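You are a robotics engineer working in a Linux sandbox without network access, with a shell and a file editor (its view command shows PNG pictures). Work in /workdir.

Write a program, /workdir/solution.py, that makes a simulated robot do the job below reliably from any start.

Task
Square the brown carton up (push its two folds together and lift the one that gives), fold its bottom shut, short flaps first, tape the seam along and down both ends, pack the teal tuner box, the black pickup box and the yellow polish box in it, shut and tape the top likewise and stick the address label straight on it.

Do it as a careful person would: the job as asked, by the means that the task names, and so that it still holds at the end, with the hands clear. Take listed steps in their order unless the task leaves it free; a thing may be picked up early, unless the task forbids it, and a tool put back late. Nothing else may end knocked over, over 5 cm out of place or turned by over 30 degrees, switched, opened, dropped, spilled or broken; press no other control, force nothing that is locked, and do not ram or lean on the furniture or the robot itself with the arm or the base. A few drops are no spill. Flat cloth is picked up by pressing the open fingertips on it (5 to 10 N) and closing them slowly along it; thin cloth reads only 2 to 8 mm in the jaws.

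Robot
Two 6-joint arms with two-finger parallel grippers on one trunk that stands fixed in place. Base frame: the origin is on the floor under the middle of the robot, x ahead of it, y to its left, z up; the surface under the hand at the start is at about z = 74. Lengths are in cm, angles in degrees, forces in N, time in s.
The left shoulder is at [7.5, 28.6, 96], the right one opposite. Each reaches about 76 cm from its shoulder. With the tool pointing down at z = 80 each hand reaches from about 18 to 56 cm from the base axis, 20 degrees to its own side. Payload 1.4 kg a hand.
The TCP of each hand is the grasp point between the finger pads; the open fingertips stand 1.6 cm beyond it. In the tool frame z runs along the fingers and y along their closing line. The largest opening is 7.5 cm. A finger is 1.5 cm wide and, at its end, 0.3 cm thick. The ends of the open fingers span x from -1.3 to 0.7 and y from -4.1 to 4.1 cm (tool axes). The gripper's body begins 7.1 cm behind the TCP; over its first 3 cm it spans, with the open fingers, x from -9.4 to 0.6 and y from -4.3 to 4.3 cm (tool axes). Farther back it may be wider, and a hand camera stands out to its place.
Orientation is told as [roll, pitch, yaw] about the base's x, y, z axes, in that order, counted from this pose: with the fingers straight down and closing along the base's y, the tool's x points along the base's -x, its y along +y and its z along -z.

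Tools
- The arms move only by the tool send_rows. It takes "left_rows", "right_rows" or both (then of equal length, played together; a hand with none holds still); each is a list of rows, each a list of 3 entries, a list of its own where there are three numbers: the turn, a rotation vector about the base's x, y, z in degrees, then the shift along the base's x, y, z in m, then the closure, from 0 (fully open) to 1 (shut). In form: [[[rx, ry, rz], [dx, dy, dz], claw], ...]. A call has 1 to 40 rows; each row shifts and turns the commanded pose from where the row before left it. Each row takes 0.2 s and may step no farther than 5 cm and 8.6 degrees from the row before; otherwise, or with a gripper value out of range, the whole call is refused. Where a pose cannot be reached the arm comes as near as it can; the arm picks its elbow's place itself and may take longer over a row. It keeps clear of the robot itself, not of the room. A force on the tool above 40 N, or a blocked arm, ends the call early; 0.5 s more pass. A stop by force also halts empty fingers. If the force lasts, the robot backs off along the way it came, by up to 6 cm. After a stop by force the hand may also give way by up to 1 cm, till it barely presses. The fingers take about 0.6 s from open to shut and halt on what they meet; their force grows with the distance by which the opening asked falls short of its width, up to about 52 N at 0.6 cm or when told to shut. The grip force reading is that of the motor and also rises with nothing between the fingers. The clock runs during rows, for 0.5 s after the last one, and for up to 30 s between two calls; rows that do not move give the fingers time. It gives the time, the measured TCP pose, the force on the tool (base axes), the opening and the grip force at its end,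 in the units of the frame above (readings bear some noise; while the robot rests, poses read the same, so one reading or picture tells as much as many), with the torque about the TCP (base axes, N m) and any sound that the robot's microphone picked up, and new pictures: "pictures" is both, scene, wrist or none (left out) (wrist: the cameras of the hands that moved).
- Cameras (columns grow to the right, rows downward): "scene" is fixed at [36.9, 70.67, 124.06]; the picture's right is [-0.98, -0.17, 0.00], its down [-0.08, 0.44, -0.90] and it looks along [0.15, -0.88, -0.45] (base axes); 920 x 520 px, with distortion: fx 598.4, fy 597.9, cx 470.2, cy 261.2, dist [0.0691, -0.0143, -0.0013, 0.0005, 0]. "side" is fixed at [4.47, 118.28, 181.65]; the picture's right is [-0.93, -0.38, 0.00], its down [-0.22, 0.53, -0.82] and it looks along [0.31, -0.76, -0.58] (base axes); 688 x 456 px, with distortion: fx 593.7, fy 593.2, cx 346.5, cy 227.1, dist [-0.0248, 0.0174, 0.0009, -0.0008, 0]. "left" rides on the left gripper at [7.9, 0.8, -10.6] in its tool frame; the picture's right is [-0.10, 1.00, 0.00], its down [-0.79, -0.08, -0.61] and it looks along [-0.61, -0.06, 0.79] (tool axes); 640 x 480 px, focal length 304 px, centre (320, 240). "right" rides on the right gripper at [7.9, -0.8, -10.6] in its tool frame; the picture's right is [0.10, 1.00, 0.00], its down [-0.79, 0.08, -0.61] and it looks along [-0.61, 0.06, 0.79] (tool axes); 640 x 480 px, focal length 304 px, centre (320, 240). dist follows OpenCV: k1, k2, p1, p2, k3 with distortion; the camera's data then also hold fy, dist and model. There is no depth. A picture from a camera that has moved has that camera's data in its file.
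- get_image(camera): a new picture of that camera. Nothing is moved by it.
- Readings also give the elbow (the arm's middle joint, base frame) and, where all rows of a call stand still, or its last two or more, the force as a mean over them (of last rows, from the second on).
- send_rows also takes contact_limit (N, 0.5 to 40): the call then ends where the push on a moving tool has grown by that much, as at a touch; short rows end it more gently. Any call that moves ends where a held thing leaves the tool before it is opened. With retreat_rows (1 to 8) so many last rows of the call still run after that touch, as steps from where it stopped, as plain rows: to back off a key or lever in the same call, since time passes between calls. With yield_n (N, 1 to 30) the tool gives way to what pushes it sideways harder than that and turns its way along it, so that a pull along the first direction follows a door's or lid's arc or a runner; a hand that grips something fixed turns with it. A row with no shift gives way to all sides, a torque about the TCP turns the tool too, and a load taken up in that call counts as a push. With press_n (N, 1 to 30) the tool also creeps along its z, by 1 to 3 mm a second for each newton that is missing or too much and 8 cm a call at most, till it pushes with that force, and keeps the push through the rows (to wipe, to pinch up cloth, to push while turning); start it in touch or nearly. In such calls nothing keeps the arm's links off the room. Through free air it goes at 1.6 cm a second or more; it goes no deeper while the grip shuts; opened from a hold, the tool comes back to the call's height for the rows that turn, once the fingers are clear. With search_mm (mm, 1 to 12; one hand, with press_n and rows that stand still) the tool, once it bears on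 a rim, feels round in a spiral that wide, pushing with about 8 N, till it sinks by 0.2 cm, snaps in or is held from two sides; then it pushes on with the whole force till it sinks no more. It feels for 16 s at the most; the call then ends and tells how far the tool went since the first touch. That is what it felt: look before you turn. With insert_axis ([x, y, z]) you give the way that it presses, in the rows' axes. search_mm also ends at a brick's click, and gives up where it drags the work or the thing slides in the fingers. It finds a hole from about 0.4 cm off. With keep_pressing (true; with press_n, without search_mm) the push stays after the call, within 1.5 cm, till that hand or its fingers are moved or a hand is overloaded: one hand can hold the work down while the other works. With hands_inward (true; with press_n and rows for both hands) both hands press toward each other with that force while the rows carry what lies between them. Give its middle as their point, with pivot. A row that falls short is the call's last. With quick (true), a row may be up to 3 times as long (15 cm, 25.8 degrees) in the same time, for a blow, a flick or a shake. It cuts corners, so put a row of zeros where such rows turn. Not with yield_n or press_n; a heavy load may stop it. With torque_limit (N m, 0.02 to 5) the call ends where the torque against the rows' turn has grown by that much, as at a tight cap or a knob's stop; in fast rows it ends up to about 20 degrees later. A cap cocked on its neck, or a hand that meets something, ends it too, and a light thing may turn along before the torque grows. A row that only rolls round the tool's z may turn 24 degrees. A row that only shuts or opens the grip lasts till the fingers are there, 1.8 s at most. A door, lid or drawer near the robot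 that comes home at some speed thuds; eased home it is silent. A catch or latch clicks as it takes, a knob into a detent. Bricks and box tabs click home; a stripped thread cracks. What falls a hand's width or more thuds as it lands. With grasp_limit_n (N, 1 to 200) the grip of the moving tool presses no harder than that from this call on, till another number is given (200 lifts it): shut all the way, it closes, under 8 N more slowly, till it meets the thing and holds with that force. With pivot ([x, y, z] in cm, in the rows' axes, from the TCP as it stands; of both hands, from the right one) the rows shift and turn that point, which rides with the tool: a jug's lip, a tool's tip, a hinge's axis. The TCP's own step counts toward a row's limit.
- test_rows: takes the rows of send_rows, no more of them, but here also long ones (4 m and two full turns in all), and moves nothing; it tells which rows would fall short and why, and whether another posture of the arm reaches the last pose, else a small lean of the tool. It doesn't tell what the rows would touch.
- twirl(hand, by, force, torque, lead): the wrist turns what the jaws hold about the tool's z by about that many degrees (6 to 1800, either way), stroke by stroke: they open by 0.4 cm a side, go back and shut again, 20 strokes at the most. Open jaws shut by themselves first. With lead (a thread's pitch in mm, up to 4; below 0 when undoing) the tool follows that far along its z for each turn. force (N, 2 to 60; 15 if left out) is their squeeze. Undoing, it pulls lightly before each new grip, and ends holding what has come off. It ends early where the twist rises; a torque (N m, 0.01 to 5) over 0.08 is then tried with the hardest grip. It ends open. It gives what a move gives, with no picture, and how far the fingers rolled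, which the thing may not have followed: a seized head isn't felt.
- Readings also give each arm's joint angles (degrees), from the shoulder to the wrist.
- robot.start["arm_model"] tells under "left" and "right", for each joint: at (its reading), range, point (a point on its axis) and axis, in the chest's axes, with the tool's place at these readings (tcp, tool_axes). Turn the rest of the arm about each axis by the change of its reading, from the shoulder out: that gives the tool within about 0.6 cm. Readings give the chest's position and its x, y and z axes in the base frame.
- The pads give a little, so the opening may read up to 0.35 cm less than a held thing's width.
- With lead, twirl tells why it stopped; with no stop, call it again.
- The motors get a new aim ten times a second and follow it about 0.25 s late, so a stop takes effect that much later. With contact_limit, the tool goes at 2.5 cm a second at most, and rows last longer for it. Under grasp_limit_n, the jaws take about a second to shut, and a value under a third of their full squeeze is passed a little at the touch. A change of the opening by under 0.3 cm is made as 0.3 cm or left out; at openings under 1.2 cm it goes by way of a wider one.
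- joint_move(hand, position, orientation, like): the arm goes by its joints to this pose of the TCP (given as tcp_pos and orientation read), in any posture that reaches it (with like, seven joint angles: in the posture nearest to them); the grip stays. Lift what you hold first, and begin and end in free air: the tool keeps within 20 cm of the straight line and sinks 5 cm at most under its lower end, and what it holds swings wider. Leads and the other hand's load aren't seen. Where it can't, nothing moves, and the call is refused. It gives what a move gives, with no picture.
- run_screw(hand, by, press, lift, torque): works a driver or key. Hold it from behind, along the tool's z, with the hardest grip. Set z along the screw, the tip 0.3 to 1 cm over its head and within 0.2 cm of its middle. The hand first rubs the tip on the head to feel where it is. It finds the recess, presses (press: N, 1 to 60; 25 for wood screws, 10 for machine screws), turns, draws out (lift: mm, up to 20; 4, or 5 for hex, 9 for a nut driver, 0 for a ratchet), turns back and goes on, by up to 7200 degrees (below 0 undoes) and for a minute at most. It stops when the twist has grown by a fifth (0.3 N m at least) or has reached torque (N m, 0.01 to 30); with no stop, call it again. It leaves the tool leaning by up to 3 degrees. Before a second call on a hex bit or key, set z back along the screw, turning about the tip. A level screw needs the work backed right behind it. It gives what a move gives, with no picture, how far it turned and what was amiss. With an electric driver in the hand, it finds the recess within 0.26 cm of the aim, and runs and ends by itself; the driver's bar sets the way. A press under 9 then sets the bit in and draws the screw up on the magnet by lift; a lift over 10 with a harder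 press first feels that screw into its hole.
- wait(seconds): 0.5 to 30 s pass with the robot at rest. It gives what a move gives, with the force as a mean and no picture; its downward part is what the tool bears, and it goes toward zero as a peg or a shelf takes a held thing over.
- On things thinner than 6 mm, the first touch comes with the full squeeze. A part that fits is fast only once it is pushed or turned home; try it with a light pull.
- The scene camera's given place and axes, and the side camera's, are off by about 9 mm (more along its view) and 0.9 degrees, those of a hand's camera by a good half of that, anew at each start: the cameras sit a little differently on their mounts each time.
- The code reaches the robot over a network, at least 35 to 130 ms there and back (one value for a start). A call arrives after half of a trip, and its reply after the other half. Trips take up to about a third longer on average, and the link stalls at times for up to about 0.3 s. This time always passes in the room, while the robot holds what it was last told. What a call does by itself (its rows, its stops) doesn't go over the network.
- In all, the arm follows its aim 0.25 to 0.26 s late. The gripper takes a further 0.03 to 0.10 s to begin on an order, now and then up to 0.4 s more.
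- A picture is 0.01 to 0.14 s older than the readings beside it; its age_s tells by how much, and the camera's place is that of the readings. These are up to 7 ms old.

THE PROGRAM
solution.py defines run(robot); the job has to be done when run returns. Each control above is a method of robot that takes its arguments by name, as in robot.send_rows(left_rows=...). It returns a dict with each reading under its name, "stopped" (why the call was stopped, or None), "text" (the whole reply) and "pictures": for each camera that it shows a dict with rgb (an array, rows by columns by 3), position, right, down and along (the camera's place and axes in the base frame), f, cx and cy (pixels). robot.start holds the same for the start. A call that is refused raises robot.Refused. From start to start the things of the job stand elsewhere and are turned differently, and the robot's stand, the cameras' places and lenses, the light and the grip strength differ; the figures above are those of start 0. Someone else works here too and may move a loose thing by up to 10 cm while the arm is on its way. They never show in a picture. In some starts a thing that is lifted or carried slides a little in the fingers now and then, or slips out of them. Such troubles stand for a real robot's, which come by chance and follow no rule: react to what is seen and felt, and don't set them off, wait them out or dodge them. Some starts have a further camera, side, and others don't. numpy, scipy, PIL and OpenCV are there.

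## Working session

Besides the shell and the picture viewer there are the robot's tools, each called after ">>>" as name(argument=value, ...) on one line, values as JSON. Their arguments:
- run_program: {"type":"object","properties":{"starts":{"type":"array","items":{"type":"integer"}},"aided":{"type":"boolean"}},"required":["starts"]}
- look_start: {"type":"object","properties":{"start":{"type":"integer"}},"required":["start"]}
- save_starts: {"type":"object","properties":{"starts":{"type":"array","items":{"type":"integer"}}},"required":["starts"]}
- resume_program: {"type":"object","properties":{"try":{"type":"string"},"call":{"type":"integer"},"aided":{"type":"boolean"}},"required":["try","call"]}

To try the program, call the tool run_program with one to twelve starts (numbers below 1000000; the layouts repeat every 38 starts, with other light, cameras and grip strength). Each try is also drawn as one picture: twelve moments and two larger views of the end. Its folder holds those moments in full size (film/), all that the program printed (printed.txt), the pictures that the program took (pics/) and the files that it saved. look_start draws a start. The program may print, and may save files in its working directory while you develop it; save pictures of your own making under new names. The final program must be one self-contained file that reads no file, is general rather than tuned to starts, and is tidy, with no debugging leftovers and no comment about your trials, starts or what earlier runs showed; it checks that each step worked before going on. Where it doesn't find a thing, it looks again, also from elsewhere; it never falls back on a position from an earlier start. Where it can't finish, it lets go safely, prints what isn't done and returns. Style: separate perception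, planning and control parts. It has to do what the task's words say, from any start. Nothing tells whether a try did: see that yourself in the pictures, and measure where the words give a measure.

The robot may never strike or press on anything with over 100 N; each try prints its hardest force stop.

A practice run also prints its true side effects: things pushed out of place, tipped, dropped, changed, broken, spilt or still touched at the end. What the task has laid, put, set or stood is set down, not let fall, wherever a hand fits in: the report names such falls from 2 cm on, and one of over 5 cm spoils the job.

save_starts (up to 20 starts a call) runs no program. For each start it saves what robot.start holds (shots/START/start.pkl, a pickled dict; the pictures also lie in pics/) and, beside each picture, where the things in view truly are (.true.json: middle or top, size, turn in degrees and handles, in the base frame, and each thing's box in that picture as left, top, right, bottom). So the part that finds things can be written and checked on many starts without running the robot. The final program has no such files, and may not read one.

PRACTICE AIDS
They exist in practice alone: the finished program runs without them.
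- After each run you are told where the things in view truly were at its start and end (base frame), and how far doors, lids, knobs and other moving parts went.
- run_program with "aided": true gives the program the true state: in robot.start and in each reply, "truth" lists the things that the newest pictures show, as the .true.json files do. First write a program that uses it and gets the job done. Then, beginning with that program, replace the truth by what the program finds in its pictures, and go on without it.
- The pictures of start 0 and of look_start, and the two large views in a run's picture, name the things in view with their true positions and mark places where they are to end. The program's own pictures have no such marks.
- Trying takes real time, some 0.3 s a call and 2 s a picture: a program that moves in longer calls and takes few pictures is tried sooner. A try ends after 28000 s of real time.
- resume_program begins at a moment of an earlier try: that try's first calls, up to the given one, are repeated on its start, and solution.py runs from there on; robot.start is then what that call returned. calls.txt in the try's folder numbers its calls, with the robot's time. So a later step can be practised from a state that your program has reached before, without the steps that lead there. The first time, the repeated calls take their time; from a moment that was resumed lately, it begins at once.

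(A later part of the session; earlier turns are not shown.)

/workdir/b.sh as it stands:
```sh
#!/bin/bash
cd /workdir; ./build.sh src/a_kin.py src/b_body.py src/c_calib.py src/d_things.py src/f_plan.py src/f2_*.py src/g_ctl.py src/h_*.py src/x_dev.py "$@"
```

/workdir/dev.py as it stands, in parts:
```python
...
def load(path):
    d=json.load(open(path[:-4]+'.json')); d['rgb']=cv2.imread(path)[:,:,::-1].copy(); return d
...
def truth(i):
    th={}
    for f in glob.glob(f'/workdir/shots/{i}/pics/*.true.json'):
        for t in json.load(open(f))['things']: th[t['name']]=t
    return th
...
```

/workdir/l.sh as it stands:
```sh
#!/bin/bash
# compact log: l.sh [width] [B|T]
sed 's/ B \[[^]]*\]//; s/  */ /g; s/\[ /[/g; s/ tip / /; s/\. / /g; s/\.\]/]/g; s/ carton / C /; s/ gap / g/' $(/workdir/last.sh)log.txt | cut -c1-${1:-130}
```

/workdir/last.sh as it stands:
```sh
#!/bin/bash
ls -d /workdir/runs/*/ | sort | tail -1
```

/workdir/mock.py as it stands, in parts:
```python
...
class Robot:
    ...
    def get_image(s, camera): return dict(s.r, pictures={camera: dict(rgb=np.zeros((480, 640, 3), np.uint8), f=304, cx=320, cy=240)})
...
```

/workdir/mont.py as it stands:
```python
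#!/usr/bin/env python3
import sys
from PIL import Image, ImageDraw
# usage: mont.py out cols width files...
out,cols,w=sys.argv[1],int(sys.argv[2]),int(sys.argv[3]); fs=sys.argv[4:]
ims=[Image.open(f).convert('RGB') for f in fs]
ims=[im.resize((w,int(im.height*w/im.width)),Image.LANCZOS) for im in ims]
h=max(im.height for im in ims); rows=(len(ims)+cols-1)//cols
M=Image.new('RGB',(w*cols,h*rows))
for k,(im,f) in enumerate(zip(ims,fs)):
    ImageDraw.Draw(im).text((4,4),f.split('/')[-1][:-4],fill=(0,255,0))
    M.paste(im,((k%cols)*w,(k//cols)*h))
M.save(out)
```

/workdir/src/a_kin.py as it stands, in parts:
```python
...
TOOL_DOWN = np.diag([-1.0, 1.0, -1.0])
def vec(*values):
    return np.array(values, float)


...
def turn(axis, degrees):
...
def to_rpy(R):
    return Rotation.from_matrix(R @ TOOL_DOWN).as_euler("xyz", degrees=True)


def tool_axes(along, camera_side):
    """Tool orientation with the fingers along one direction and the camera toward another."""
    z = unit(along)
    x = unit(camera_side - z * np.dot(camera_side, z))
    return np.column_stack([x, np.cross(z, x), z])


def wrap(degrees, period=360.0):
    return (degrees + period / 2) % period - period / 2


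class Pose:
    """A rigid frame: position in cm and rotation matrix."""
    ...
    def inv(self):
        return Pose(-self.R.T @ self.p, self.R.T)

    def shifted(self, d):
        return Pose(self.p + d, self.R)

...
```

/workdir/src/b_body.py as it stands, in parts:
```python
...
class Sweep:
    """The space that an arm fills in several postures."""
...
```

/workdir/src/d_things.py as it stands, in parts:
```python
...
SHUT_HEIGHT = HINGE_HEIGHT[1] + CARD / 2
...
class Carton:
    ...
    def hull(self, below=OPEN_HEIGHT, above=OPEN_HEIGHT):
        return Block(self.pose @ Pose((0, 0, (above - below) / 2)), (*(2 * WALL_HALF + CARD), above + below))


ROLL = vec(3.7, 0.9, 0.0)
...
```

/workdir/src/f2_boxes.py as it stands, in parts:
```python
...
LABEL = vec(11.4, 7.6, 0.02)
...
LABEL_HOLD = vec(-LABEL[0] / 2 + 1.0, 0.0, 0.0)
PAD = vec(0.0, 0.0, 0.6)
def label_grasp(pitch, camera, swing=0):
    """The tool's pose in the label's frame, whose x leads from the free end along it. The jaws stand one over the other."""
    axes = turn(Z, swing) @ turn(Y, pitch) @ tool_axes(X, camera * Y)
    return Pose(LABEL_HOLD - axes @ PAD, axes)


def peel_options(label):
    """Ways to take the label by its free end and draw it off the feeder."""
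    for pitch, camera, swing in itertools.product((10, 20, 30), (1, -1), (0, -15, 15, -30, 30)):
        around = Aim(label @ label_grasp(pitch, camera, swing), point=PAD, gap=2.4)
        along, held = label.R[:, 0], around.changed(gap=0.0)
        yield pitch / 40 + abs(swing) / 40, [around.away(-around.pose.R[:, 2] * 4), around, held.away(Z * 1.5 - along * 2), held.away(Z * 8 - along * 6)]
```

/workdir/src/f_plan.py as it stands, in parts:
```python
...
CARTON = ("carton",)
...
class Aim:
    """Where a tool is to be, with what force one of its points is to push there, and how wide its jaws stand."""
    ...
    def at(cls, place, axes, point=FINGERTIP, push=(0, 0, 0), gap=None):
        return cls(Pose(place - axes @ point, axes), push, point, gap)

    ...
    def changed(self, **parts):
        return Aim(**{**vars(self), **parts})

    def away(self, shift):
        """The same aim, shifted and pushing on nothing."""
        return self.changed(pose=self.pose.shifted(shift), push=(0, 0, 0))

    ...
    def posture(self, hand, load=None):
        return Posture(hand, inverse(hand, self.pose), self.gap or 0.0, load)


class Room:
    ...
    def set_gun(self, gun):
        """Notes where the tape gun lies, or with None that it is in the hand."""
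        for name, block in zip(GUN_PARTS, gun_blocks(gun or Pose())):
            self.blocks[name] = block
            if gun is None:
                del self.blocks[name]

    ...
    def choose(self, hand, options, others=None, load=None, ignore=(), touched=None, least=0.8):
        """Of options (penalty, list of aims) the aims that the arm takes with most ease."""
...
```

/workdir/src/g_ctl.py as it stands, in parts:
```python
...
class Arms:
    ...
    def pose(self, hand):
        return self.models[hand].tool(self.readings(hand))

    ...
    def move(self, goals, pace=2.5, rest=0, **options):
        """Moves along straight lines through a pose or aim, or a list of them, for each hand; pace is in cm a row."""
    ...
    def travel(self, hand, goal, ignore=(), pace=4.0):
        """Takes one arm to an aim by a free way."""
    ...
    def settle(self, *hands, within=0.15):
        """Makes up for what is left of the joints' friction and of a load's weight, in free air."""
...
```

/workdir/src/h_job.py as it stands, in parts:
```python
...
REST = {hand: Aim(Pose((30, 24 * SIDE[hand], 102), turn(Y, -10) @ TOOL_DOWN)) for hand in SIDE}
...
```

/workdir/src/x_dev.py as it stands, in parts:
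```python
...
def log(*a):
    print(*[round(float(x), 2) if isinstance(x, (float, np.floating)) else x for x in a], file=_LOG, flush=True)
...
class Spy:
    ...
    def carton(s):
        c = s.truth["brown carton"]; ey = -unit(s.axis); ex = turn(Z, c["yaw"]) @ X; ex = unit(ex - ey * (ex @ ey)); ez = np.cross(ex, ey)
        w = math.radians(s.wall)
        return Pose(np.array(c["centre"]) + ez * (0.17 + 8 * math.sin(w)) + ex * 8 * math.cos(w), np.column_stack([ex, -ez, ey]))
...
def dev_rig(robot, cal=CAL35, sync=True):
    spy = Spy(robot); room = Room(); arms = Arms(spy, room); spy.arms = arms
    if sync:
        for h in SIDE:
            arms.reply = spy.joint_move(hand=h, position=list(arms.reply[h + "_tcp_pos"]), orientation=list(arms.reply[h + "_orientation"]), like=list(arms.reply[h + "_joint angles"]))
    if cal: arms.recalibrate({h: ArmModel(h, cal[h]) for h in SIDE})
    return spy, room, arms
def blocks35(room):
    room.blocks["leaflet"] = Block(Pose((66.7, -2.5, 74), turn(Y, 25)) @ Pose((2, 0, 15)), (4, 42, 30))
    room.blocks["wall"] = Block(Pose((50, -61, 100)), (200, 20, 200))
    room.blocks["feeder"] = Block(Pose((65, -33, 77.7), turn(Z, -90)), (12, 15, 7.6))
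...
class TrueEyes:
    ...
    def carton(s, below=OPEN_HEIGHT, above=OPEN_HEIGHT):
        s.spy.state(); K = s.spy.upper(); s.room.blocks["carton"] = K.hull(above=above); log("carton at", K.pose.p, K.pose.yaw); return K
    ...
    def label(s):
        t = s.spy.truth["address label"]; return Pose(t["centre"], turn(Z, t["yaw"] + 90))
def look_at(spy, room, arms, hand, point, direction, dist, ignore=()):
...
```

```bash
cd /workdir && cat src/x_dev.py src/f2_clamp.py src/f2_gun.py src/f2_flaps.py; cat mock.py
```

```text
# ---- development helpers (not part of the final program)
import time, pickle
np.set_printoptions(precision=2, suppress=True, linewidth=200)
_LOG = open("log.txt", "w")
def log(*a):
    print(*[round(float(x), 2) if isinstance(x, (float, np.floating)) else x for x in a], file=_LOG, flush=True)
CAL35 = {"left": [1.13, 0.67, -0.4, -1.34, -0.39, 0.25, -0.31, -0.08, -0.2, 0.37, 0.11, 0.01, -0.06, -0.95], "right": [-0.48, 0.64, 0.02, 1.0, 1.12, -4.56, 0.05, 0.21, 0.12, 0.08, 0.16, -0.14, -0.4, -1.23]}
CAL12 = {"left": [0.52, 0.5, 0.04, 0.37, 0.71, -0.5, -0.35, 0.35, 0.0, 0.25, 0.07, -0.1, 0.05, -0.98], "right": [0.12, 0.06, -0.27, 1.07, 0.31, -2.25, -0.09, 0.11, -0.53, 0.63, 0.44, -0.07, -0.31, -0.49]}
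FRAME = Pose().turned(Z, -1.1, vec(6, 0, 0)).shifted(vec(0, -0.15, 0))
class Spy:
    def __init__(s, robot):
        s.robot, s.start, s.Refused, s.n, s.truth, s.arms, s.wall = robot, robot.start, robot.Refused, 0, {}, None, None
        s.take({"truth": [dict(name="red tape gun", centre=[48.9, 27.2, 76.9], yaw=5.0, tilt=0)]}); s.take(robot.start); s.dump = open("replies.pkl", "wb")
    def take(s, r):
        if r.get("truth"): s.seen = any("gun" in t["name"] for t in r["truth"])
        for t in r.get("truth", []) or []:
            t = dict(t)
            if not t.get("moved"):
                t["moved"] = True
                for k in ("centre", "pivot"):
                    if k in t: t[k] = FRAME(vec(*t[k])).round(1).tolist()
                if "axis" in t: t["axis"] = (FRAME.R @ t["axis"]).tolist()
                if "handles" in t: t["handles"] = FRAME(np.array(t["handles"], float)).round(1).tolist()
                if "yaw" in t: t["yaw"] = round(t["yaw"] + FRAME.yaw, 1)
            s.truth[t["name"]] = t
            if t["name"].endswith("wall"): s.axis = np.array(t["axis"])
            if t["name"].endswith("wall"): s.wall = round(180 - t["now"], 1) if "back" in t["name"] else t["now"]
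    def get_image(s, **k):
        r = s.robot.get_image(**k); s.n += 1; s.take(r); return r
    def joint_move(s, **k):
        r = s.robot.joint_move(**k); s.n += 1; return r
    def test_rows(s, **k):
        s.n += 1; return s.robot.test_rows(**k)
    def wait(s, **k):
        s.n += 1; return s.robot.wait(**k)
    def send_rows(s, **k):
        r = s.robot.send_rows(**k); s.n += 1; s.take(r)
        pickle.dump((s.n, {a: b for a, b in r.items() if a != "pictures"}, dict(s.truth)), s.dump); s.dump.flush()
        for h in SIDE:
            if h + "_rows" in k:
                P = s.arms.models[h].tool(np.delete(np.array(r[h + "_joint angles"], float), 2))
                log(f"#{s.n} t{r['t']:.0f} {h[0]} tip", P(FINGERTIP), to_rpy(P.R).round(0), "F", np.round(r[h + "_force"]), "gap", r[h + "_finger_gap"], r["stopped"] or "")
        extra = [l[:200] for l in r["text"].split("\n") if l and not l.startswith(("t:", "left_", "right_", "chest", "left joints", "right joints", "truth", "stops so far"))]
        if extra: log("    ", extra)
        return r
    def carton(s):
        c = s.truth["brown carton"]; ey = -unit(s.axis); ex = turn(Z, c["yaw"]) @ X; ex = unit(ex - ey * (ex @ ey)); ez = np.cross(ex, ey)
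        w = math.radians(s.wall)
        return Pose(np.array(c["centre"]) + ez * (0.17 + 8 * math.sin(w)) + ex * 8 * math.cos(w), np.column_stack([ex, -ez, ey]))
    def upper(s):
        P = s.carton(); up = P.R[2, 2] > 0
        ex = P.R[:, 0] * np.sign(P.R[1, 0]); yaw = math.degrees(math.atan2(ex[1], ex[0]))
        return Carton(Pose(P.p, turn(Z, yaw + (90 - s.wall) * 0.0)))
    def gun(s):
        k = s.truth["red tape gun"]; return Pose(k["centre"], turn(Z, k["yaw"]))
    def state(s, cam="scene", gun=False):
        if cam: s.get_image(camera=cam)
        T = s.truth; c = T.get("brown carton", {})
        log("   carton", c.get("centre"), c.get("yaw"), c.get("tilt"), "wall", s.wall, "B", [T.get(f"brown carton {w} bottom flap", {}).get("now") for w in ("left", "right", "front", "back")], "T", [T.get(f"brown carton {w} top flap", {}).get("now") for w in ("left", "right", "front", "back")])
        if gun and "red tape gun" in T: k = T["red tape gun"]; log("    gun", k["centre"], k["yaw"], k["tilt"], k.get("handles"), "(seen)" if s.seen else "(old)")
def dev_rig(robot, cal=CAL35, sync=True):
    spy = Spy(robot); room = Room(); arms = Arms(spy, room); spy.arms = arms
    if sync:
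        for h in SIDE:
            arms.reply = spy.joint_move(hand=h, position=list(arms.reply[h + "_tcp_pos"]), orientation=list(arms.reply[h + "_orientation"]), like=list(arms.reply[h + "_joint angles"]))
    if cal: arms.recalibrate({h: ArmModel(h, cal[h]) for h in SIDE})
    return spy, room, arms
def blocks35(room):
    room.blocks["leaflet"] = Block(Pose((66.7, -2.5, 74), turn(Y, 25)) @ Pose((2, 0, 15)), (4, 42, 30))
    room.blocks["wall"] = Block(Pose((50, -61, 100)), (200, 20, 200))
    room.blocks["feeder"] = Block(Pose((65, -33, 77.7), turn(Z, -90)), (12, 15, 7.6))
def contact(spy, arms, h, name, end="bottom"):
    T = spy.truth; fl = T[f"brown carton {name} {end} flap"]; piv = vec(*fl["pivot"]); ax = unit(fl["axis"])
    out = unit(np.cross(ax, Z)); out *= np.sign(out @ (piv - spy.carton().p)); a = math.radians(fl["now"])
    al = Z * math.cos(a) - out * math.sin(a); nn = out * math.cos(a) + Z * math.sin(a); g = arms.gap(h)
    cs = arms.pose(h)(np.array([(x, y * (g / 2 + w), 1.6) for x in (-1.3, .7) for y in (-1, 1) for w in (0, .25)])) - piv
    c = np.column_stack([cs @ np.cross(Z, out), cs @ al, cs @ nn]); c = c[(c[:, 2] > -2) & (c[:, 1] < 9.5)]
    return c[np.argmin(c[:, 2])].round(1) if len(c) else None
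def why(room, hand, aim, other=None, load=None, touched=()):
    p = aim.posture(hand, load); pts, rad = p.outline[:, :3], p.outline[:, 3]
    g = {n: (b.distances(pts) - rad) for n, b in list(room.blocks.items()) + list(enumerate(touched))}
    g = {n: (round(float(d.min()), 1), int(d.argmin())) for n, d in g.items() if d.min() < 3}
    return dict(g, margin=round(joint_margin(hand, aim.pose)), own=round(ball_gap(p.front, p.upper_arm) - 1.5, 1), other=other and round(ball_gap(p.bulk, other.bulk), 1))

class TrueEyes:
    def __init__(s, spy, arms): s.spy, s.arms, s.room = spy, arms, arms.room
    def peek(s, cam="scene"): s.spy.state(cam)
    def carton(s, below=OPEN_HEIGHT, above=OPEN_HEIGHT):
        s.spy.state(); K = s.spy.upper(); s.room.blocks["carton"] = K.hull(above=above); log("carton at", K.pose.p, K.pose.yaw); return K
    def box(s, name):
        t = s.spy.truth[name]; b = Block(Pose((*t["centre"][:2], TABLE_Z + BOXES[name][2] / 2), turn(Z, t["yaw"])), BOXES[name]); s.room.blocks[name] = b; return b
    def held(s, name, grasp):
        t = s.spy.truth[name]; return (s.arms.pose("right") @ grasp.inv()).inv()(vec(*t["centre"])), t["tilt"]
    def gun(s):
        s.spy.state(gun=True); g = s.spy.gun(); s.room.set_gun(g); return g
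    def roller(s):
        K = s.spy.upper(); P = s.arms.pose("left") @ TAPING_GRASP.inv()
        return K.pose.inv()(P(ROLLER)), "felt", K.pose.R.T @ s.arms.felt("left")
    def label(s):
        t = s.spy.truth["address label"]; return Pose(t["centre"], turn(Z, t["yaw"] + 90))
def look_at(spy, room, arms, hand, point, direction, dist, ignore=()):
    opts = []
    for a, b, roll in itertools.product((0, -20, 20, -40, 40), (0, -15, 15, -30), range(0, 360, 30)):
        d = turn(Z, a) @ turn(np.cross(Z, direction), b) @ unit(direction)
        R = tool_axes(d, np.cross(d, Z)) @ turn(Z, roll) @ turn(X, -15)
        opts.append(((abs(a) + abs(b)) / 40, [Aim(Pose(point - d * dist, R) @ CAMERA_MOUNT[hand].inv(), gap=arms.opening[hand])]))
    a = room.choose(hand, opts, arms.posture(OTHER[hand]), ignore=ignore, least=2.0)[0]
    arms.travel(hand, a); spy.state(hand)


# ---------------------------------------------------------------- planning: carrying the carton between both hands

CLAMP_FORCE = 9.0
END_FACE = WALL_HALF[0] + CARD / 2
SIDE_FACE = WALL_HALF[1] + CARD / 2


def clamp_options(hand, lines):
    """Ways for a shut hand to press on an end wall while the line between the hands (x) goes through a list of poses."""
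    inward = -SIDE[hand] * X
    stations = ([(lines[0], out, 0) for out in (3, 0.6, -0.1)] + [(line, 0, CLAMP_FORCE) for line in lines]
                + [(lines[-1], out, 0) for out in (0, 3)])
    for lean, side, twist in itertools.product((38, 46, 30, 54), range(-75, 76, 15), range(0, 360, 20)):
        axes = turn(X, side) @ turn(Y, -SIDE[hand] * lean) @ tool_axes(inward, Y) @ turn(Z, twist)
        facing = inward @ axes
        if facing[0] > 0.2:
            corner = vec(0.7, 0.25 * np.sign(facing[1]), 1.6)
            yield abs(lean - 38) / 60 + abs(facing[1]), [
                Aim.at(line(-inward * (END_FACE + out)), line.R @ axes, corner, line.R @ inward * force, 0.0) for line, out, force in stations]


def swept_by(line):
    """The space in which the carton may turn about the line between the hands."""
    return Block(line, (2 * END_FACE, 30, 30))


def level(pose, across, height):
    """A level line along a pose's x, at a distance across it and a height over the table."""
    place = pose(0, across, 0)
    return Pose((*place[:2], TABLE_Z + height), turn(Z, pose.yaw))


def stand_up_lines(tube, goal):
    """The lying tube, taken near its bottom end, swings upright as it is lifted. The tube's y points to that end."""
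    return ([level(tube, 4.2, height) for height in (7.5, 13, 17, 19.8)]
            + [level(tube, 4.2, 19.8).toward(level(goal, 0.8, 19.8), 0.5), level(goal, 0.8, 19.8), level(goal, 0.8, 17.3)])


def shift_lines(carton, goal, height):
    return [level(carton.toward(goal, s), 0, height + lift) for s, lift in ((0, 0), (0, 1.2), (0.5, 1.2), (1, 1.2), (1, 0))]


def turn_over_lines(carton, goal):
    """The carton, taken low and to one side, rolls over as it is lifted, and is let down about the edge of its bottom."""
    rising = ((2, 9.1), (0.5, 11.5), (-1.5, 13.2), (-2.5, 14), (-2.5, 15.5))
    sinking = ((10, 15.5), (7.5, 13.7), (3.6, 12.8), (0.4, 11.2), (-2, 9.3))
    return [level(carton, *station) for station in rising] + [level(goal, *station) for station in sinking]


# ---------------------------------------------------------------- planning: the tape gun

def handle_grasp(along, pitch, camera):
    """The tool's pose in the gun's frame, with the hand's camera toward the nose (1) or the handle's end (-1)."""
    return Pose((along, HANDLE_Y, -0.5), tool_axes(turn(Y, -pitch) @ -Z, X * camera))


TAPE_FORCE = 8.0
TAPING_GRASP = handle_grasp(-6.0, 10, 1)


def gun_load(grasp):
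    return placed(GUN_BALLS, grasp.inv())


def swing_poses(start, goal, count=6):
    """Poses of the lying gun on the way from one pose to another, turning about its roll."""
    hub = Pose(ROLL)
    return [(start @ hub).toward(goal @ hub, k / (count - 1)) @ hub.inv() for k in range(count)]


def swing_options(poses):
    for along, pitch in itertools.product((-7.5, -9.0, -10.5), (0, -10, -20, -30)):
        aims = [Aim(pose @ handle_grasp(along, pitch, -1), gap=0.0) for pose in poses]
        first, last = aims[0].changed(gap=6.0), aims[-1].changed(gap=6.0)
        yield abs(pitch + 10) / 40 + abs(along + 9) / 10, [first.away(Z * 6), first] + aims + [last, last.away(Z * 6)]


def gun_on(carton, along, height, handle):
    """The gun with its roller at a place over the seam and its handle raised by an angle from the way it goes."""
    nose = turn(Y, -handle) @ -X
    axes = carton.pose.R @ np.column_stack([nose, np.cross(Y, nose), Y])
    return Pose(carton.pose(along, 0, height) - axes @ ROLLER, axes)


def roller_aim(carton, along, height, handle, ahead=0.0, up=0.0):
    """The left hand's aim that puts the roller at a place over the seam and presses it ahead and up."""
    return Aim(gun_on(carton, along, height, handle) @ TAPING_GRASP, carton.pose.R @ vec(ahead, 0, up), TAPING_GRASP.inv()(ROLLER), 0.0)


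def taping_strokes(carton):
    """The aims of the strokes that lay the tape up the right wall, along the seam and down the left wall, and cut it."""
    end, top, press = WALL_HALF[0] + CARD / 2 + ROLLER_RADIUS, SHUT_HEIGHT + ROLLER_RADIUS, TAPE_FORCE
    strokes = {"near": [(-end - 3, 0.6, 88), (-end - 0.6, 0.6, 88)],
               "start": [(-end, 0.6, 88, press)],
               "up": [(-end, 0.2, 88, press), (-end, 4.4, 88, press)],
               "over": [(-end - 0.4, 4.4, 88), (-end - 0.4, top + 0.8, 88), (-10, top + 0.8, 88), (-10, top, 88, 0, -press - 2),
                        (-6.8, top, 86, 0, -press - 2)],
               "along": [(-1, top, 68, 0, -press - 1), (5, top, 52, 0, -press), (9.9, top, 42, 0, -press)],
               "down": [(9.9, top + 0.7, 42), (end + 0.7, top + 0.7, 38), (end + 0.6, 4.3, 36), (end, 4.3, 36, -press), (end, 0.3, 36, -press)],
               "cut": [(end, -0.7, 38, -4), (end, -0.7, 58, -4), (end + 3, -0.2, 52)]}
    return {name: [roller_aim(carton, *station) for station in stations] for name, stations in strokes.items()}


def plan_hold(room, carton):
    """The right hand's aims that hold the flaps down, clear of the left hand's strokes with the gun."""
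    strokes = taping_strokes(carton)
    if min(joint_margin("left", aim.pose) for aims in strokes.values() for aim in aims) < 3:
        raise Trouble("the carton stands where it cannot be taped")
    early, late = (Sweep([aim.posture("left", gun_load(TAPING_GRASP)) for name in names for aim in strokes[name]])
                   for names in (("near", "up", "over"), ("along", "down", "cut")))
    return room.choose("right", fin_options(carton), [None] * 4 + [early] * 3 + [late], ignore=CARTON, least=0.0)


# ---------------------------------------------------------------- planning: folding the flaps

CREASE_TORQUE = (31.0, 46.0)
SPAN_OFFSET = 2.4
HOLD_FORCE = 19.0
FAR_FLAP_ANGLES = (0, 18, 35, 45, 56, 71)
PINCHED_UP_TO = 45


def crease_force(axis, angle, reach):
    return CREASE_TORQUE[axis] / reach * np.interp(angle, (0, 11, 60), (0, 1, 0.8))


def fold_options(carton, axis, side, stations, offsets, drag=0.0):
    """Ways to fold a flap with the pad of the outer finger; stations are (angle, reach from the hinge, gap)."""
    upright = carton.flap(axis, side, 0)
    across, out = upright.R[:, 0], upright.R[:, 2]
    tilts = [(tilt, fade) for tilt in range(-48, 49, 12) for fade in (0, 0.004)[:1 + (abs(tilt) > 20)]]
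    for offset, camera, (tilt, fade), lean, growth in itertools.product(offsets, (1, -1), tilts, (0, 12, 24, 36), (0, 0.15, 0.3)):
        aims = []
        for angle, reach, gap in stations:
            flap = carton.flap(axis, side, angle)
            axes = turn(across, lean + growth * angle) @ turn(out, tilt * (1 - fade * angle)) @ tool_axes(-Z, camera * across)
            outer = np.sign(axes[:, 1] @ out)
            corner = vec(-0.3 - np.sign(round(axes[2, 0], 3)), outer * (gap / 2 + 0.25 * (lean + (1 + growth) * angle > 90)), 1.6)
            push = -(flap.R[:, 2] + flap.R[:, 1] * drag * math.cos(math.radians(angle))) * crease_force(axis, angle, reach)
            place = flap(0, reach, CARD / 2) + carton.pose.R[:, 1 - axis] * offset
            aims.append(Aim.at(place, axes, corner, push, gap))
        beside = aims[0].away(out * (aims[0].gap / 2 - 0.5))
        yield lean / 60 + growth / 2 + abs(tilt) / 150 + abs(offset - offsets[0]) / 10, [beside.away(Z * 3.5), beside] + aims


def span_aim(carton, angle, load=1.0):
    """The open left hand with one fingertip on the left short flap; at 90 degrees the other meets the right one."""
    flap = carton.flap(0, 1, angle)
    side = carton.pose.R[:, 1]
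    axes = turn(carton.pose.R[:, 0], -28) @ tool_axes(-Z, side)
    corner = vec(0.7, FULL_GAP / 2, 1.6)
    reach = WALL_HALF[0] - FULL_GAP / 2
    return Aim.at(flap(SPAN_OFFSET, reach, CARD / 2), axes, corner, -flap.R[:, 2] * load * crease_force(0, angle, reach), FULL_GAP)


def pinch_options(carton):
    """Ways for the right hand to take the far long flap by its corner, turn it, and push it on with the jaws ajar."""
    seam = carton.pose.R[:, 0]
    for tilt in range(30, 81, 5):
        aims = []
        for angle in FAR_FLAP_ANGLES:
            flap, held = carton.flap(1, -1, angle), carton.flap(1, -1, min(angle, PINCHED_UP_TO))
            axes = turn(held.R[:, 2], tilt) @ tool_axes(-held.R[:, 1], -seam)
            if angle <= PINCHED_UP_TO:
                aims.append(Aim.at(flap(0, 6.6, 0) - seam * 9.4, axes, vec(-0.3, 0, 0.3), -Z * max(0, angle - 20) / 3.5, 0.0))
            else:
                pad = vec(0.7, np.sign(axes[:, 1] @ held.R[:, 2]) * 1.3, 1.6)
                aims.append(Aim.at(flap(0, 5.4, CARD / 2) - seam * 8.5, axes, pad, -Z * 13, 2.6))
        around = aims[0].changed(gap=3.0)
        yield abs(tilt - 55) / 100, [around.away(-around.pose.R[:, 2] * 4.5), around] + aims


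def fin_options(carton):
    """Ways for the shut right hand to press both long flaps down with the edge of its fin, laid across the seam,
    and later to press beside the seam."""
    tip = vec(-1.3, 0, 1.6)
    stations = ((4.2, 9.0, 0), (4.2, 6.3, 1), (3.8, 4.0, 6), (3.4, 1.8, 11), (2.6, 0.0, HOLD_FORCE),
                (2.6, 1.5, 0), (-5.0, 1.5, 0), (-5.0, 0.0, HOLD_FORCE - 2))
    for along, swing, roll in itertools.product((1, 4, 7), (95, 80, 65, 50), (0, -15, -30)):
        axes = carton.pose.R @ turn(Z, swing) @ turn(Y, 2 - roll / 6) @ turn(X, roll) @ tool_axes(X - Z, X + Z)
        aims = [Aim.at(carton.pose(along, across, SHUT_HEIGHT + height), axes, tip, -Z * force, 0.0) for across, height, force in stations]
        yield abs(swing - 85) / 60 + abs(roll) / 40 + abs(along - 3) / 12, aims


def plan_short_flaps(room, carton):
    """The aims with which the left and the right hand fold the short flaps in."""
    stations = {"left": [(angle, 6.4, 4.0) for angle in (0, 20, 40, 60, 75, 75, 75)],
                "right": [(0, 6.6, 3.8), (20, 6.6, 3.8), (40, 6.6, 3.8), (60, 6.4, 3.8), (78, 6.1, 3.8), (90, 5.3, 1.5), (102, 4.6, 1.5)]}
    touched = {hand: [carton.blocks(max(20, angle)) for angle, _, _ in some[:1] * 2 + some] for hand, some in stations.items()}
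    left = room.choose("left", fold_options(carton, 0, 1, stations["left"], [2.5]), ignore=CARTON, touched=touched["left"])
    others = [aim.posture("left") for aim in left[:-1] + [span_aim(carton, 92)]]
    right = room.choose("right", fold_options(carton, 0, -1, stations["right"], [2.5, 1.5, 3.5]), others, ignore=CARTON, touched=touched["right"])
    return left, right


def plan_far_flap(room, carton, left):
    """The right hand's aims at the far long flap: near it, about it, and at each of its angles."""
    touched = [carton.blocks(92, (-4, angle))[:-1] for angle in (0, 0) + FAR_FLAP_ANGLES]
    return room.choose("right", pinch_options(carton), [left] * 5 + [None] * 3, ignore=CARTON, touched=touched, least=0.3)


def plan_near_flap(room, carton, right):
    """The left hand's aims that push the near long flap down while the right hand holds the far one."""
    stations = [(angle, reach, 4.5) for angle, reach in ((0, 6.9), (12, 7.0), (24, 7.0), (38, 7.0), (56, 6.8), (74, 6.5), (91, 6.2))]
    touched = [carton.blocks(92, (max(20, angle), PINCHED_UP_TO)) for angle, _, _ in stations[:1] * 2 + stations]
    return room.choose("left", fold_options(carton, 1, 1, stations, [-3, -1]), right, ignore=CARTON, touched=touched)
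#!/usr/bin/env python3
# dry run of solution.py without physics: mock.py RUN_DIR [local call number]
import sys, os, pickle, runpy, numpy as np, time
src = os.path.abspath(sys.argv[1]); os.makedirs('/tmp/mock', exist_ok=True); os.chdir('/tmp/mock')
G = runpy.run_path('/workdir/solution.py'); globals().update({k: G[k] for k in ('Pose','from_rpy','to_rpy','from_rotvec','inverse')})
if src.endswith('.pkl'):
    r = pickle.load(open(src, 'rb')); import glob, json
    truth = {t['name']: t for f in glob.glob(os.path.dirname(src) + '/pics/*.true.json') for t in json.load(open(f))['things']}
else:
    f = open(src + '/replies.pkl', 'rb'); want = int(sys.argv[2]) if len(sys.argv) > 2 else 10**9
    while True:
        try: n, rr, tt = pickle.load(f)
        except EOFError: break
        r, truth = rr, tt
        if n >= want: break
class Robot:
    class Refused(Exception): pass
    def __init__(s):
        s.r = dict(r, truth=list(truth.values()), stopped=None, text='', pictures={}); s.start = dict(s.r)
        s.P = {h: Pose(r[h + '_tcp_pos'], from_rpy(r[h + '_orientation'])) for h in ('left', 'right')}
    def send_rows(s, **k):
        for h in s.P:
            rows = k.get(h + '_rows')
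            if not rows: continue
            assert 1 <= len(rows) <= 40
            for w, d, c in rows:
                assert np.linalg.norm(w) <= 8.6 and np.linalg.norm(d) <= 0.05 and 0 <= c <= 1
                s.P[h] = Pose(s.P[h].p + 100 * np.array(d), from_rotvec(w) @ s.P[h].R)
            n = len(rows)
            s.r.update({h + '_tcp_pos': list(s.P[h].p), h + '_orientation': list(to_rpy(s.P[h].R)), h + '_joint angles': list(np.insert(inverse(h, s.P[h]), 2, 0)), h + '_finger_gap': round(max(7.5 * (1 - c), float(os.environ.get('GAP', 0))), 2)})
        s.r['t'] += 0.2 * n + 0.6
        return dict(s.r)
    def get_image(s, camera): return dict(s.r, pictures={camera: dict(rgb=np.zeros((480, 640, 3), np.uint8), f=304, cx=320, cy=240)})
    def joint_move(s, **k): return dict(s.r)
    def wait(s, **k): return dict(s.r)
t = time.time(); R = Robot(); G['run'](R); print('mock ok; robot time', round(R.r['t'] - r['t']), 'cpu', round(time.time() - t))
```

```bash
cd /workdir && python - <<'E'
import re
p='src/f2_boxes.py'; s=open(p).read()
s=s.replace("axes = turn(Z, swing) @ turn(Y, pitch) @ tool_axes(X, camera * Y)","axes = turn(Y, pitch) @ turn(Z, swing) @ tool_axes(X, camera * Y)")
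i=s.index("def peel_options")
s=s[:i]+'''def peel_options(label, camera, swing):
    """Ways to take the label by its free end and draw it off the feeder."""
    for pitch in (10, 20, 30):
        around = Aim(label @ label_grasp(pitch, camera, swing), point=PAD, gap=2.4)
        along, held = label.R[:, 0], around.changed(gap=0.0)
        yield pitch / 40, [around.away(-around.pose.R[:, 2] * 4), around, held.away(Z * 1.5 - along * 2), held.away(Z * 8 - along * 6)]


def lay_options(spot, camera, swing):
    """Ways to lower the label on a spot, far end first, and to draw the jaws off it."""
    reach = LABEL[0] / 2 - LABEL_HOLD[0] - 0.1
    for pitch in (24, 30, 36):
        aims = []
        for height, share in ((9.5, 0.0), (6.0, 0.0), (3.5, 0.3), (1.4, 1.0)):
            back = reach - math.sqrt(reach ** 2 - min(height, 6.0) ** 2)
            aims.append(Aim(spot @ label_grasp(20 + share * (pitch - 20), camera, swing).shifted(vec(back, 0, height)), point=PAD, gap=0.0))
        ajar = aims[-1].changed(gap=1.0)
        yield pitch / 60, aims + [ajar, ajar.away(spot.R @ vec(-3, 0, 0.6)), ajar.away(spot.R @ vec(-6, 0, 5))]


def dab_options(spot, places, force=7.0):
    """Ways for the shut left hand to press on places of a spot, three aims for each."""
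    for lean, azimuth, twist in itertools.product((10, 20, 30), range(-90, 91, 30), range(0, 360, 45)):
        axes = spot.R @ turn(Z, azimuth) @ turn(Y, lean) @ turn(Z, twist) @ TOOL_DOWN
        corner = vec(-0.3 - np.sign(round(axes[2, 0], 3)), 0, 1.6)
        down = [Aim.at(spot(*place, 0), axes, corner, -Z * force, 0.0) for place in places]
        yield lean / 40 + (corner[0] < 0) / 2, [aim for dab in down for aim in (dab.away(Z * 1.2), dab, dab.away(Z * 1.2))]
'''
open(p,'w').write(s)
E
cat > exp/e37.py <<'E'
PARK = Pose((37, 27, 76.9), turn(Z, 47)) @ Pose(-ROLL)
def run(robot):
    spy, room, arms = dev_rig(robot); blocks35(room); eyes = TrueEyes(spy, arms); room.set_gun(PARK)
    K = eyes.carton(above=5.5)
    def tell(cams=("scene",)):
        for c in cams: spy.get_image(camera=c)
        t = spy.truth["address label"]; log("label", K.pose.inv()(vec(*t["centre"])), wrap(t["yaw"] + 90 - K.pose.yaw), t["tilt"], t.get("foot_top_z"), "heard", arms.reply.get("heard"))
    spot = K.pose @ Pose((-0.5, 0, SHUT_HEIGHT))
    lay = room.choose("right", lay_options(spot, 1, 0), ignore=CARTON, touched=[[K.hull(above=SHUT_HEIGHT)]] * 7, least=0.2); log("lay", room.last_ease, to_rpy(lay[3].pose.R))
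    first = room.choose("left", dab_options(spot, [(4.3, 0), (1.4, 0)]), Sweep([a.posture("right") for a in lay[3:]]), ignore=CARTON); log("dab", room.last_ease, spot.R.T @ first[0].pose.R[:, 2], spot.R.T @ first[0].pose.R[:, 0])
    arms.load["right"] = np.array([(0, 0, 5, 3.0), (0, 0, 9, 3.0)])
    arms.travel("left", Aim(Pose((42, 22, 100), turn(Z, -60) @ turn(Y, -30) @ TOOL_DOWN), gap=0.0))
    arms.travel("right", lay[0]); arms.settle("right"); tell(("scene", "left", "side"))
    arms.load["right"] = None
    arms.move({"right": lay[1]}, 0.8); tell(("right",))
    arms.move({"right": lay[2]}, 0.8); tell(("right",))
    arms.move({"right": lay[3]}, 0.8); tell(("right", "left"))
    arms.travel("left", first[0].away(Z * 2)); arms.settle("left")
    arms.move({"left": first[:5]}, 0.8); tell(("right", "left"))
    arms.move({"right": lay[4]}, rest=2); tell(("right",))
    arms.move({"right": lay[5]}, 0.6); tell(("right",))
    arms.move({"right": lay[6]}, 1.5); arms.move({"left": first[5]}); tell(("right", "left"))
    arms.travel("right", REST["right"])
    rest = room.choose("left", dab_options(spot, [(-1.4, 0), (-4.3, 0)]), arms.posture("right"), ignore=CARTON)
    arms.travel("left", rest[0].away(Z * 1))
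    arms.move({"left": rest[:3]}, 0.8); tell(("left",))
    arms.move({"left": rest[3:]}, 0.8); tell(("left",))
    arms.move({"left": rest[-1].away(Z * 6)})
    arms.travel("left", REST["left"])
    look_at(spy, room, arms, "right", spot.p, K.pose.R @ vec(0.1, 1, -0.35), 20); tell(("scene", "side"))
E
./b.sh exp/e37.py && python mock.py runs/067_start35 && grep -v "^#" /tmp/mock/log.txt | grep -v carton
```

```text
mock ok; robot time 40 cpu 1
lay 2.74 [ 54.    0.  -53.1]
dab 3.51 [-0.   -0.17 -0.98] [-0.71  0.7  -0.12]
label [-10.49 -38.52   7.5 ] -38.0 34 [83.7, 89.6] heard None
label [-10.49 -38.52   7.5 ] -38.0 34 [83.7, 89.6] heard None
label [-10.49 -38.52   7.5 ] -38.0 34 [83.7, 89.6] heard None
label [-10.49 -38.52   7.5 ] -38.0 34 [83.7, 89.6] heard None
label [-10.49 -38.52   7.5 ] -38.0 34 [83.7, 89.6] heard None
label [-10.49 -38.52   7.5 ] -38.0 34 [83.7, 89.6] heard None
label [-10.49 -38.52   7.5 ] -38.0 34 [83.7, 89.6] heard None
label [-10.49 -38.52   7.5 ] -38.0 34 [83.7, 89.6] heard None
label [-10.49 -38.52   7.5 ] -38.0 34 [83.7, 89.6] heard None
label [-10.49 -38.52   7.5 ] -38.0 34 [83.7, 89.6] heard None
label [-10.49 -38.52   7.5 ] -38.0 34 [83.7, 89.6] heard None
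```

>>> resume_program(try="runs/067_start35", call=446, aided=true)

```text
start 35: the program ran to its end; ended at 714 s after 41 calls; force stops 0; side effects: none; picture: runs/068_start35/film.png
truly, at the start (base frame, cm): brown carton middle [46.5, 5.5, 74.2], turned -90.0 degrees; teal tuner box middle [42.6, -37.8, 76.0], turned 83.0 degrees; brown carton inside top [42.0, 5.5, 82.3], turned -90.0 degrees; black pickup box middle [34.5, -32.0, 75.7], turned -90.0 degrees; yellow polish box middle [48.4, -27.3, 75.7], turned 3.0 degrees; address label middle [63.5, -33.0, 81.5], turned -90.0 degrees; brown carton front bottom flap middle [37.4, 5.5, 74.2], turned to 0.0 degrees (shut 90.0, open 0.0); brown carton left bottom flap middle [37.8, 8.5, 74.8], turned to 0.0 degrees (shut 90.0, open 0.0); brown carton back bottom flap middle [37.4, -10.5, 75.1], turned to 0.0 degrees (shut 90.0, open 0.0); brown carton left wall middle [46.5, 8.5, 74.8], turned to 2.0 degrees (shut 90.0, open 0.0); brown carton back wall middle [46.5, -10.5, 75.1], turned to 178.0 degrees (shut 90.0, open 0.0); brown carton back top flap middle [55.6, -10.5, 75.1], turned to 0.0 degrees (shut 90.0, open 0.0); brown carton left top flap middle [55.2, 8.5, 74.8], turned to 0.0 degrees (shut 90.0, open 0.0); brown carton front top flap middle [55.6, 5.5, 74.2], turned to 0.0 degrees (shut 90.0, open 0.0); red tape gun middle [48.9, 27.2, 76.9], turned 5.0 degrees; label feeder middle [66.1, -33.0, 77.7], turned -90.0 degrees
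truly, at the end (base frame, cm): brown carton middle [46.5, -2.5, 79.2], turned -142.0 degrees; address label middle [41.2, 3.7, 84.5], turned -52.0 degrees; brown carton front top flap middle [43.9, 0.7, 84.3], turned to 90.3 degrees (shut 90.0, open 0.0); brown carton right top flap middle [35.8, -0.5, 83.9], turned to 90.0 degrees (shut 90.0, open 0.0); brown carton back top flap middle [38.8, 7.1, 84.3], turned to 90.1 degrees (shut 90.0, open 0.0); brown carton left top flap middle [47.0, 8.3, 83.9], turned to 90.0 degrees (shut 90.0, open 0.0); brown carton right wall middle [32.6, -3.0, 79.2], turned to 89.7 degrees (shut 90.0, open 0.0); brown carton back wall middle [36.3, 10.3, 79.2], turned to 90.3 degrees (shut 90.0, open 0.0); brown carton left wall middle [50.2, 10.8, 79.2], turned to 89.7 degrees (shut 90.0, open 0.0); brown carton back bottom flap middle [38.8, 7.1, 74.2], turned to 90.0 degrees (shut 90.0, open 0.0); red tape gun middle [35.0, 24.7, 76.9], turned 48.0 degrees; leaflet middle [76.4, -2.5, 87.3], turned -90.0 degrees; wound coil middle [49.0, 43.0, 74.7], turned -90.0 degrees; label feeder middle [66.1, -33.0, 77.7], turned -90.0 degrees; wound coil middle [55.0, 43.0, 74.7], turned -90.0 degrees; green pickup base middle [36.3, 59.5, 76.2], turned -90.0 degrees
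truly, parts that move: brown carton front bottom flap turns from 90 (shut) to 0 (open) degrees: 0 at the start, 0 to 0 on the way, 0 at the end; brown carton left bottom flap turns from 90 (shut) to 0 (open) degrees: 0 at the start, 0 to 0 on the way, 0 at the end; brown carton back bottom flap turns from 90 (shut) to 0 (open) degrees: 0 at the start, 0 to 90 on the way, 90 at the end; brown carton left wall turns from 90 (shut) to 0 (open) degrees: 2 at the start, 2 to 89.7 on the way, 89.7 at the end; brown carton back wall turns from 90 (shut) to 0 (open) degrees: 178 at the start, 90.3 to 178 on the way, 90.3 at the end; brown carton back top flap turns from 90 (shut) to 0 (open) degrees: 0 at the start, 0 to 90.2 on the way, 90.1 at the end; brown carton left top flap turns from 90 (shut) to 0 (open) degrees: 0 at the start, 0 to 90 on the way, 90 at the end; brown carton front top flap turns from 90 (shut) to 0 (open) degrees: 0 at the start, 0 to 90.3 on the way, 90.3 at the end
```

```bash
cd /workdir && ./l.sh | grep -v "^ C" | tail -50; cd runs/068_start35/pics && python ../../../mont.py /workdir/pics/m.png 4 420 $(ls *.png | tail -18)
```

```text
carton at [41.36 3.11 79.2 ] 36.9
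lay 2.74 [54 0 -53.1]
dab 3.51 [-0 -0.17 -0.98] [-0.71 0.7 -0.12]
#4 t674 l [42.44 21.13 98.8 ] [-0 -30 -60] F [0 0 0] g0.0 
#5 t676 r [39.38 1.55 93.7 ] [70 -0 -53] F [3 1 -1] g0.02 
#6 t677 r [39.57 1.37 93.56] [70 0 -53] F [-1 -0 1] g0.02 
#7 t678 r [39.77 1.43 93.61] [70 0 -53] F [-2 -0 2] g0.02 
label [0.81 0.01 12.1 ] 0.0 34 [88.4, 94.3] heard None
#11 t680 r [39.97 1.46 90.17] [70 0 -53] F [-1 -1 4] g0.02 
label [1.03 -0.03 8.7 ] 0.0 35 [84.9, 90.8] heard None
#13 t681 r [38.72 0.64 87.45] [66 0 -53] F [1 0 2] g0.02 
label [0.19 -0.15 7.2 ] 0.0 20 [84.4, 88.3] heard None
#15 t683 r [38.57 0.54 85.6 ] [55 0 -53] F [-0 -0 -2] g0.02 
label [0.11 -0.09 6.4 ] 0.0 0 [84.4, 86.7] heard None
#18 t685 l [45.39 5.25 87.86] [-7 -7 -8] F [-4 2 -1] g0.0 
#19 t689 l [43.1 3.81 84.42] [-6 -7 -8] F [2 0 8] g0.0 
label [0.11 -0.09 6.4 ] 0.0 0 [84.4, 86.7] heard None
#22 t690 r [38.56 0.43 85.53] [55 0 -53] F [0 -1 1] g1.01 
label [-0.03 -0.11 6.1 ] 0.0 0 [84.4, 86.2] heard None
#24 t692 r [36.01 -1.39 85.91] [54 0 -53] F [1 2 -1] g1.01 
label [-0.17 -0.13 5.3 ] 0.0 0 [84.5, 84.5] heard None
#26 t693 r [33.69 -3.17 90.35] [55 0 -53] F [3 1 -2] g1.01 
#27 t694 l [42.95 3.57 85.6 ] [-7 -7 -8] F [-0 0 -2] g0.0 
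label [-0.17 -0.13 5.3 ] 0.0 0 [84.5, 84.5] heard None
#30 t697 r [30.53 -24.07 100.37] [-0 -10 0] F [-0 -0 -1] g1.01 
#31 t701 l [39.67 0.97 86.7 ] [7 -7 -98] F [3 -2 0] g0.0 
#32 t703 l [39.58 1.03 85.75] [7 -7 -99] F [-0 1 -3] g0.0 
label [-0.17 -0.13 5.3 ] 0.0 0 [84.5, 84.5] heard None
#34 t705 l [37.28 -0.75 85.76] [7 -7 -98] F [2 -2 -2] g0.0 
label [-0.17 -0.13 5.3 ] 0.0 0 [84.5, 84.5] heard None
#36 t707 l [37.26 -0.61 91.7 ] [7 -7 -98] F [-1 1 -3] g0.0 
#37 t710 l [30.51 24.17 100.28] [0 -10 0] F [3 -1 2] g0.0 
#38 t714 r [41.73 -1.17 89.28] [5 -48 93] F [-2 -1 0] g1.01 
label [-0.17 -0.13 5.3 ] 0.0 0 [84.5, 84.5] heard None
```

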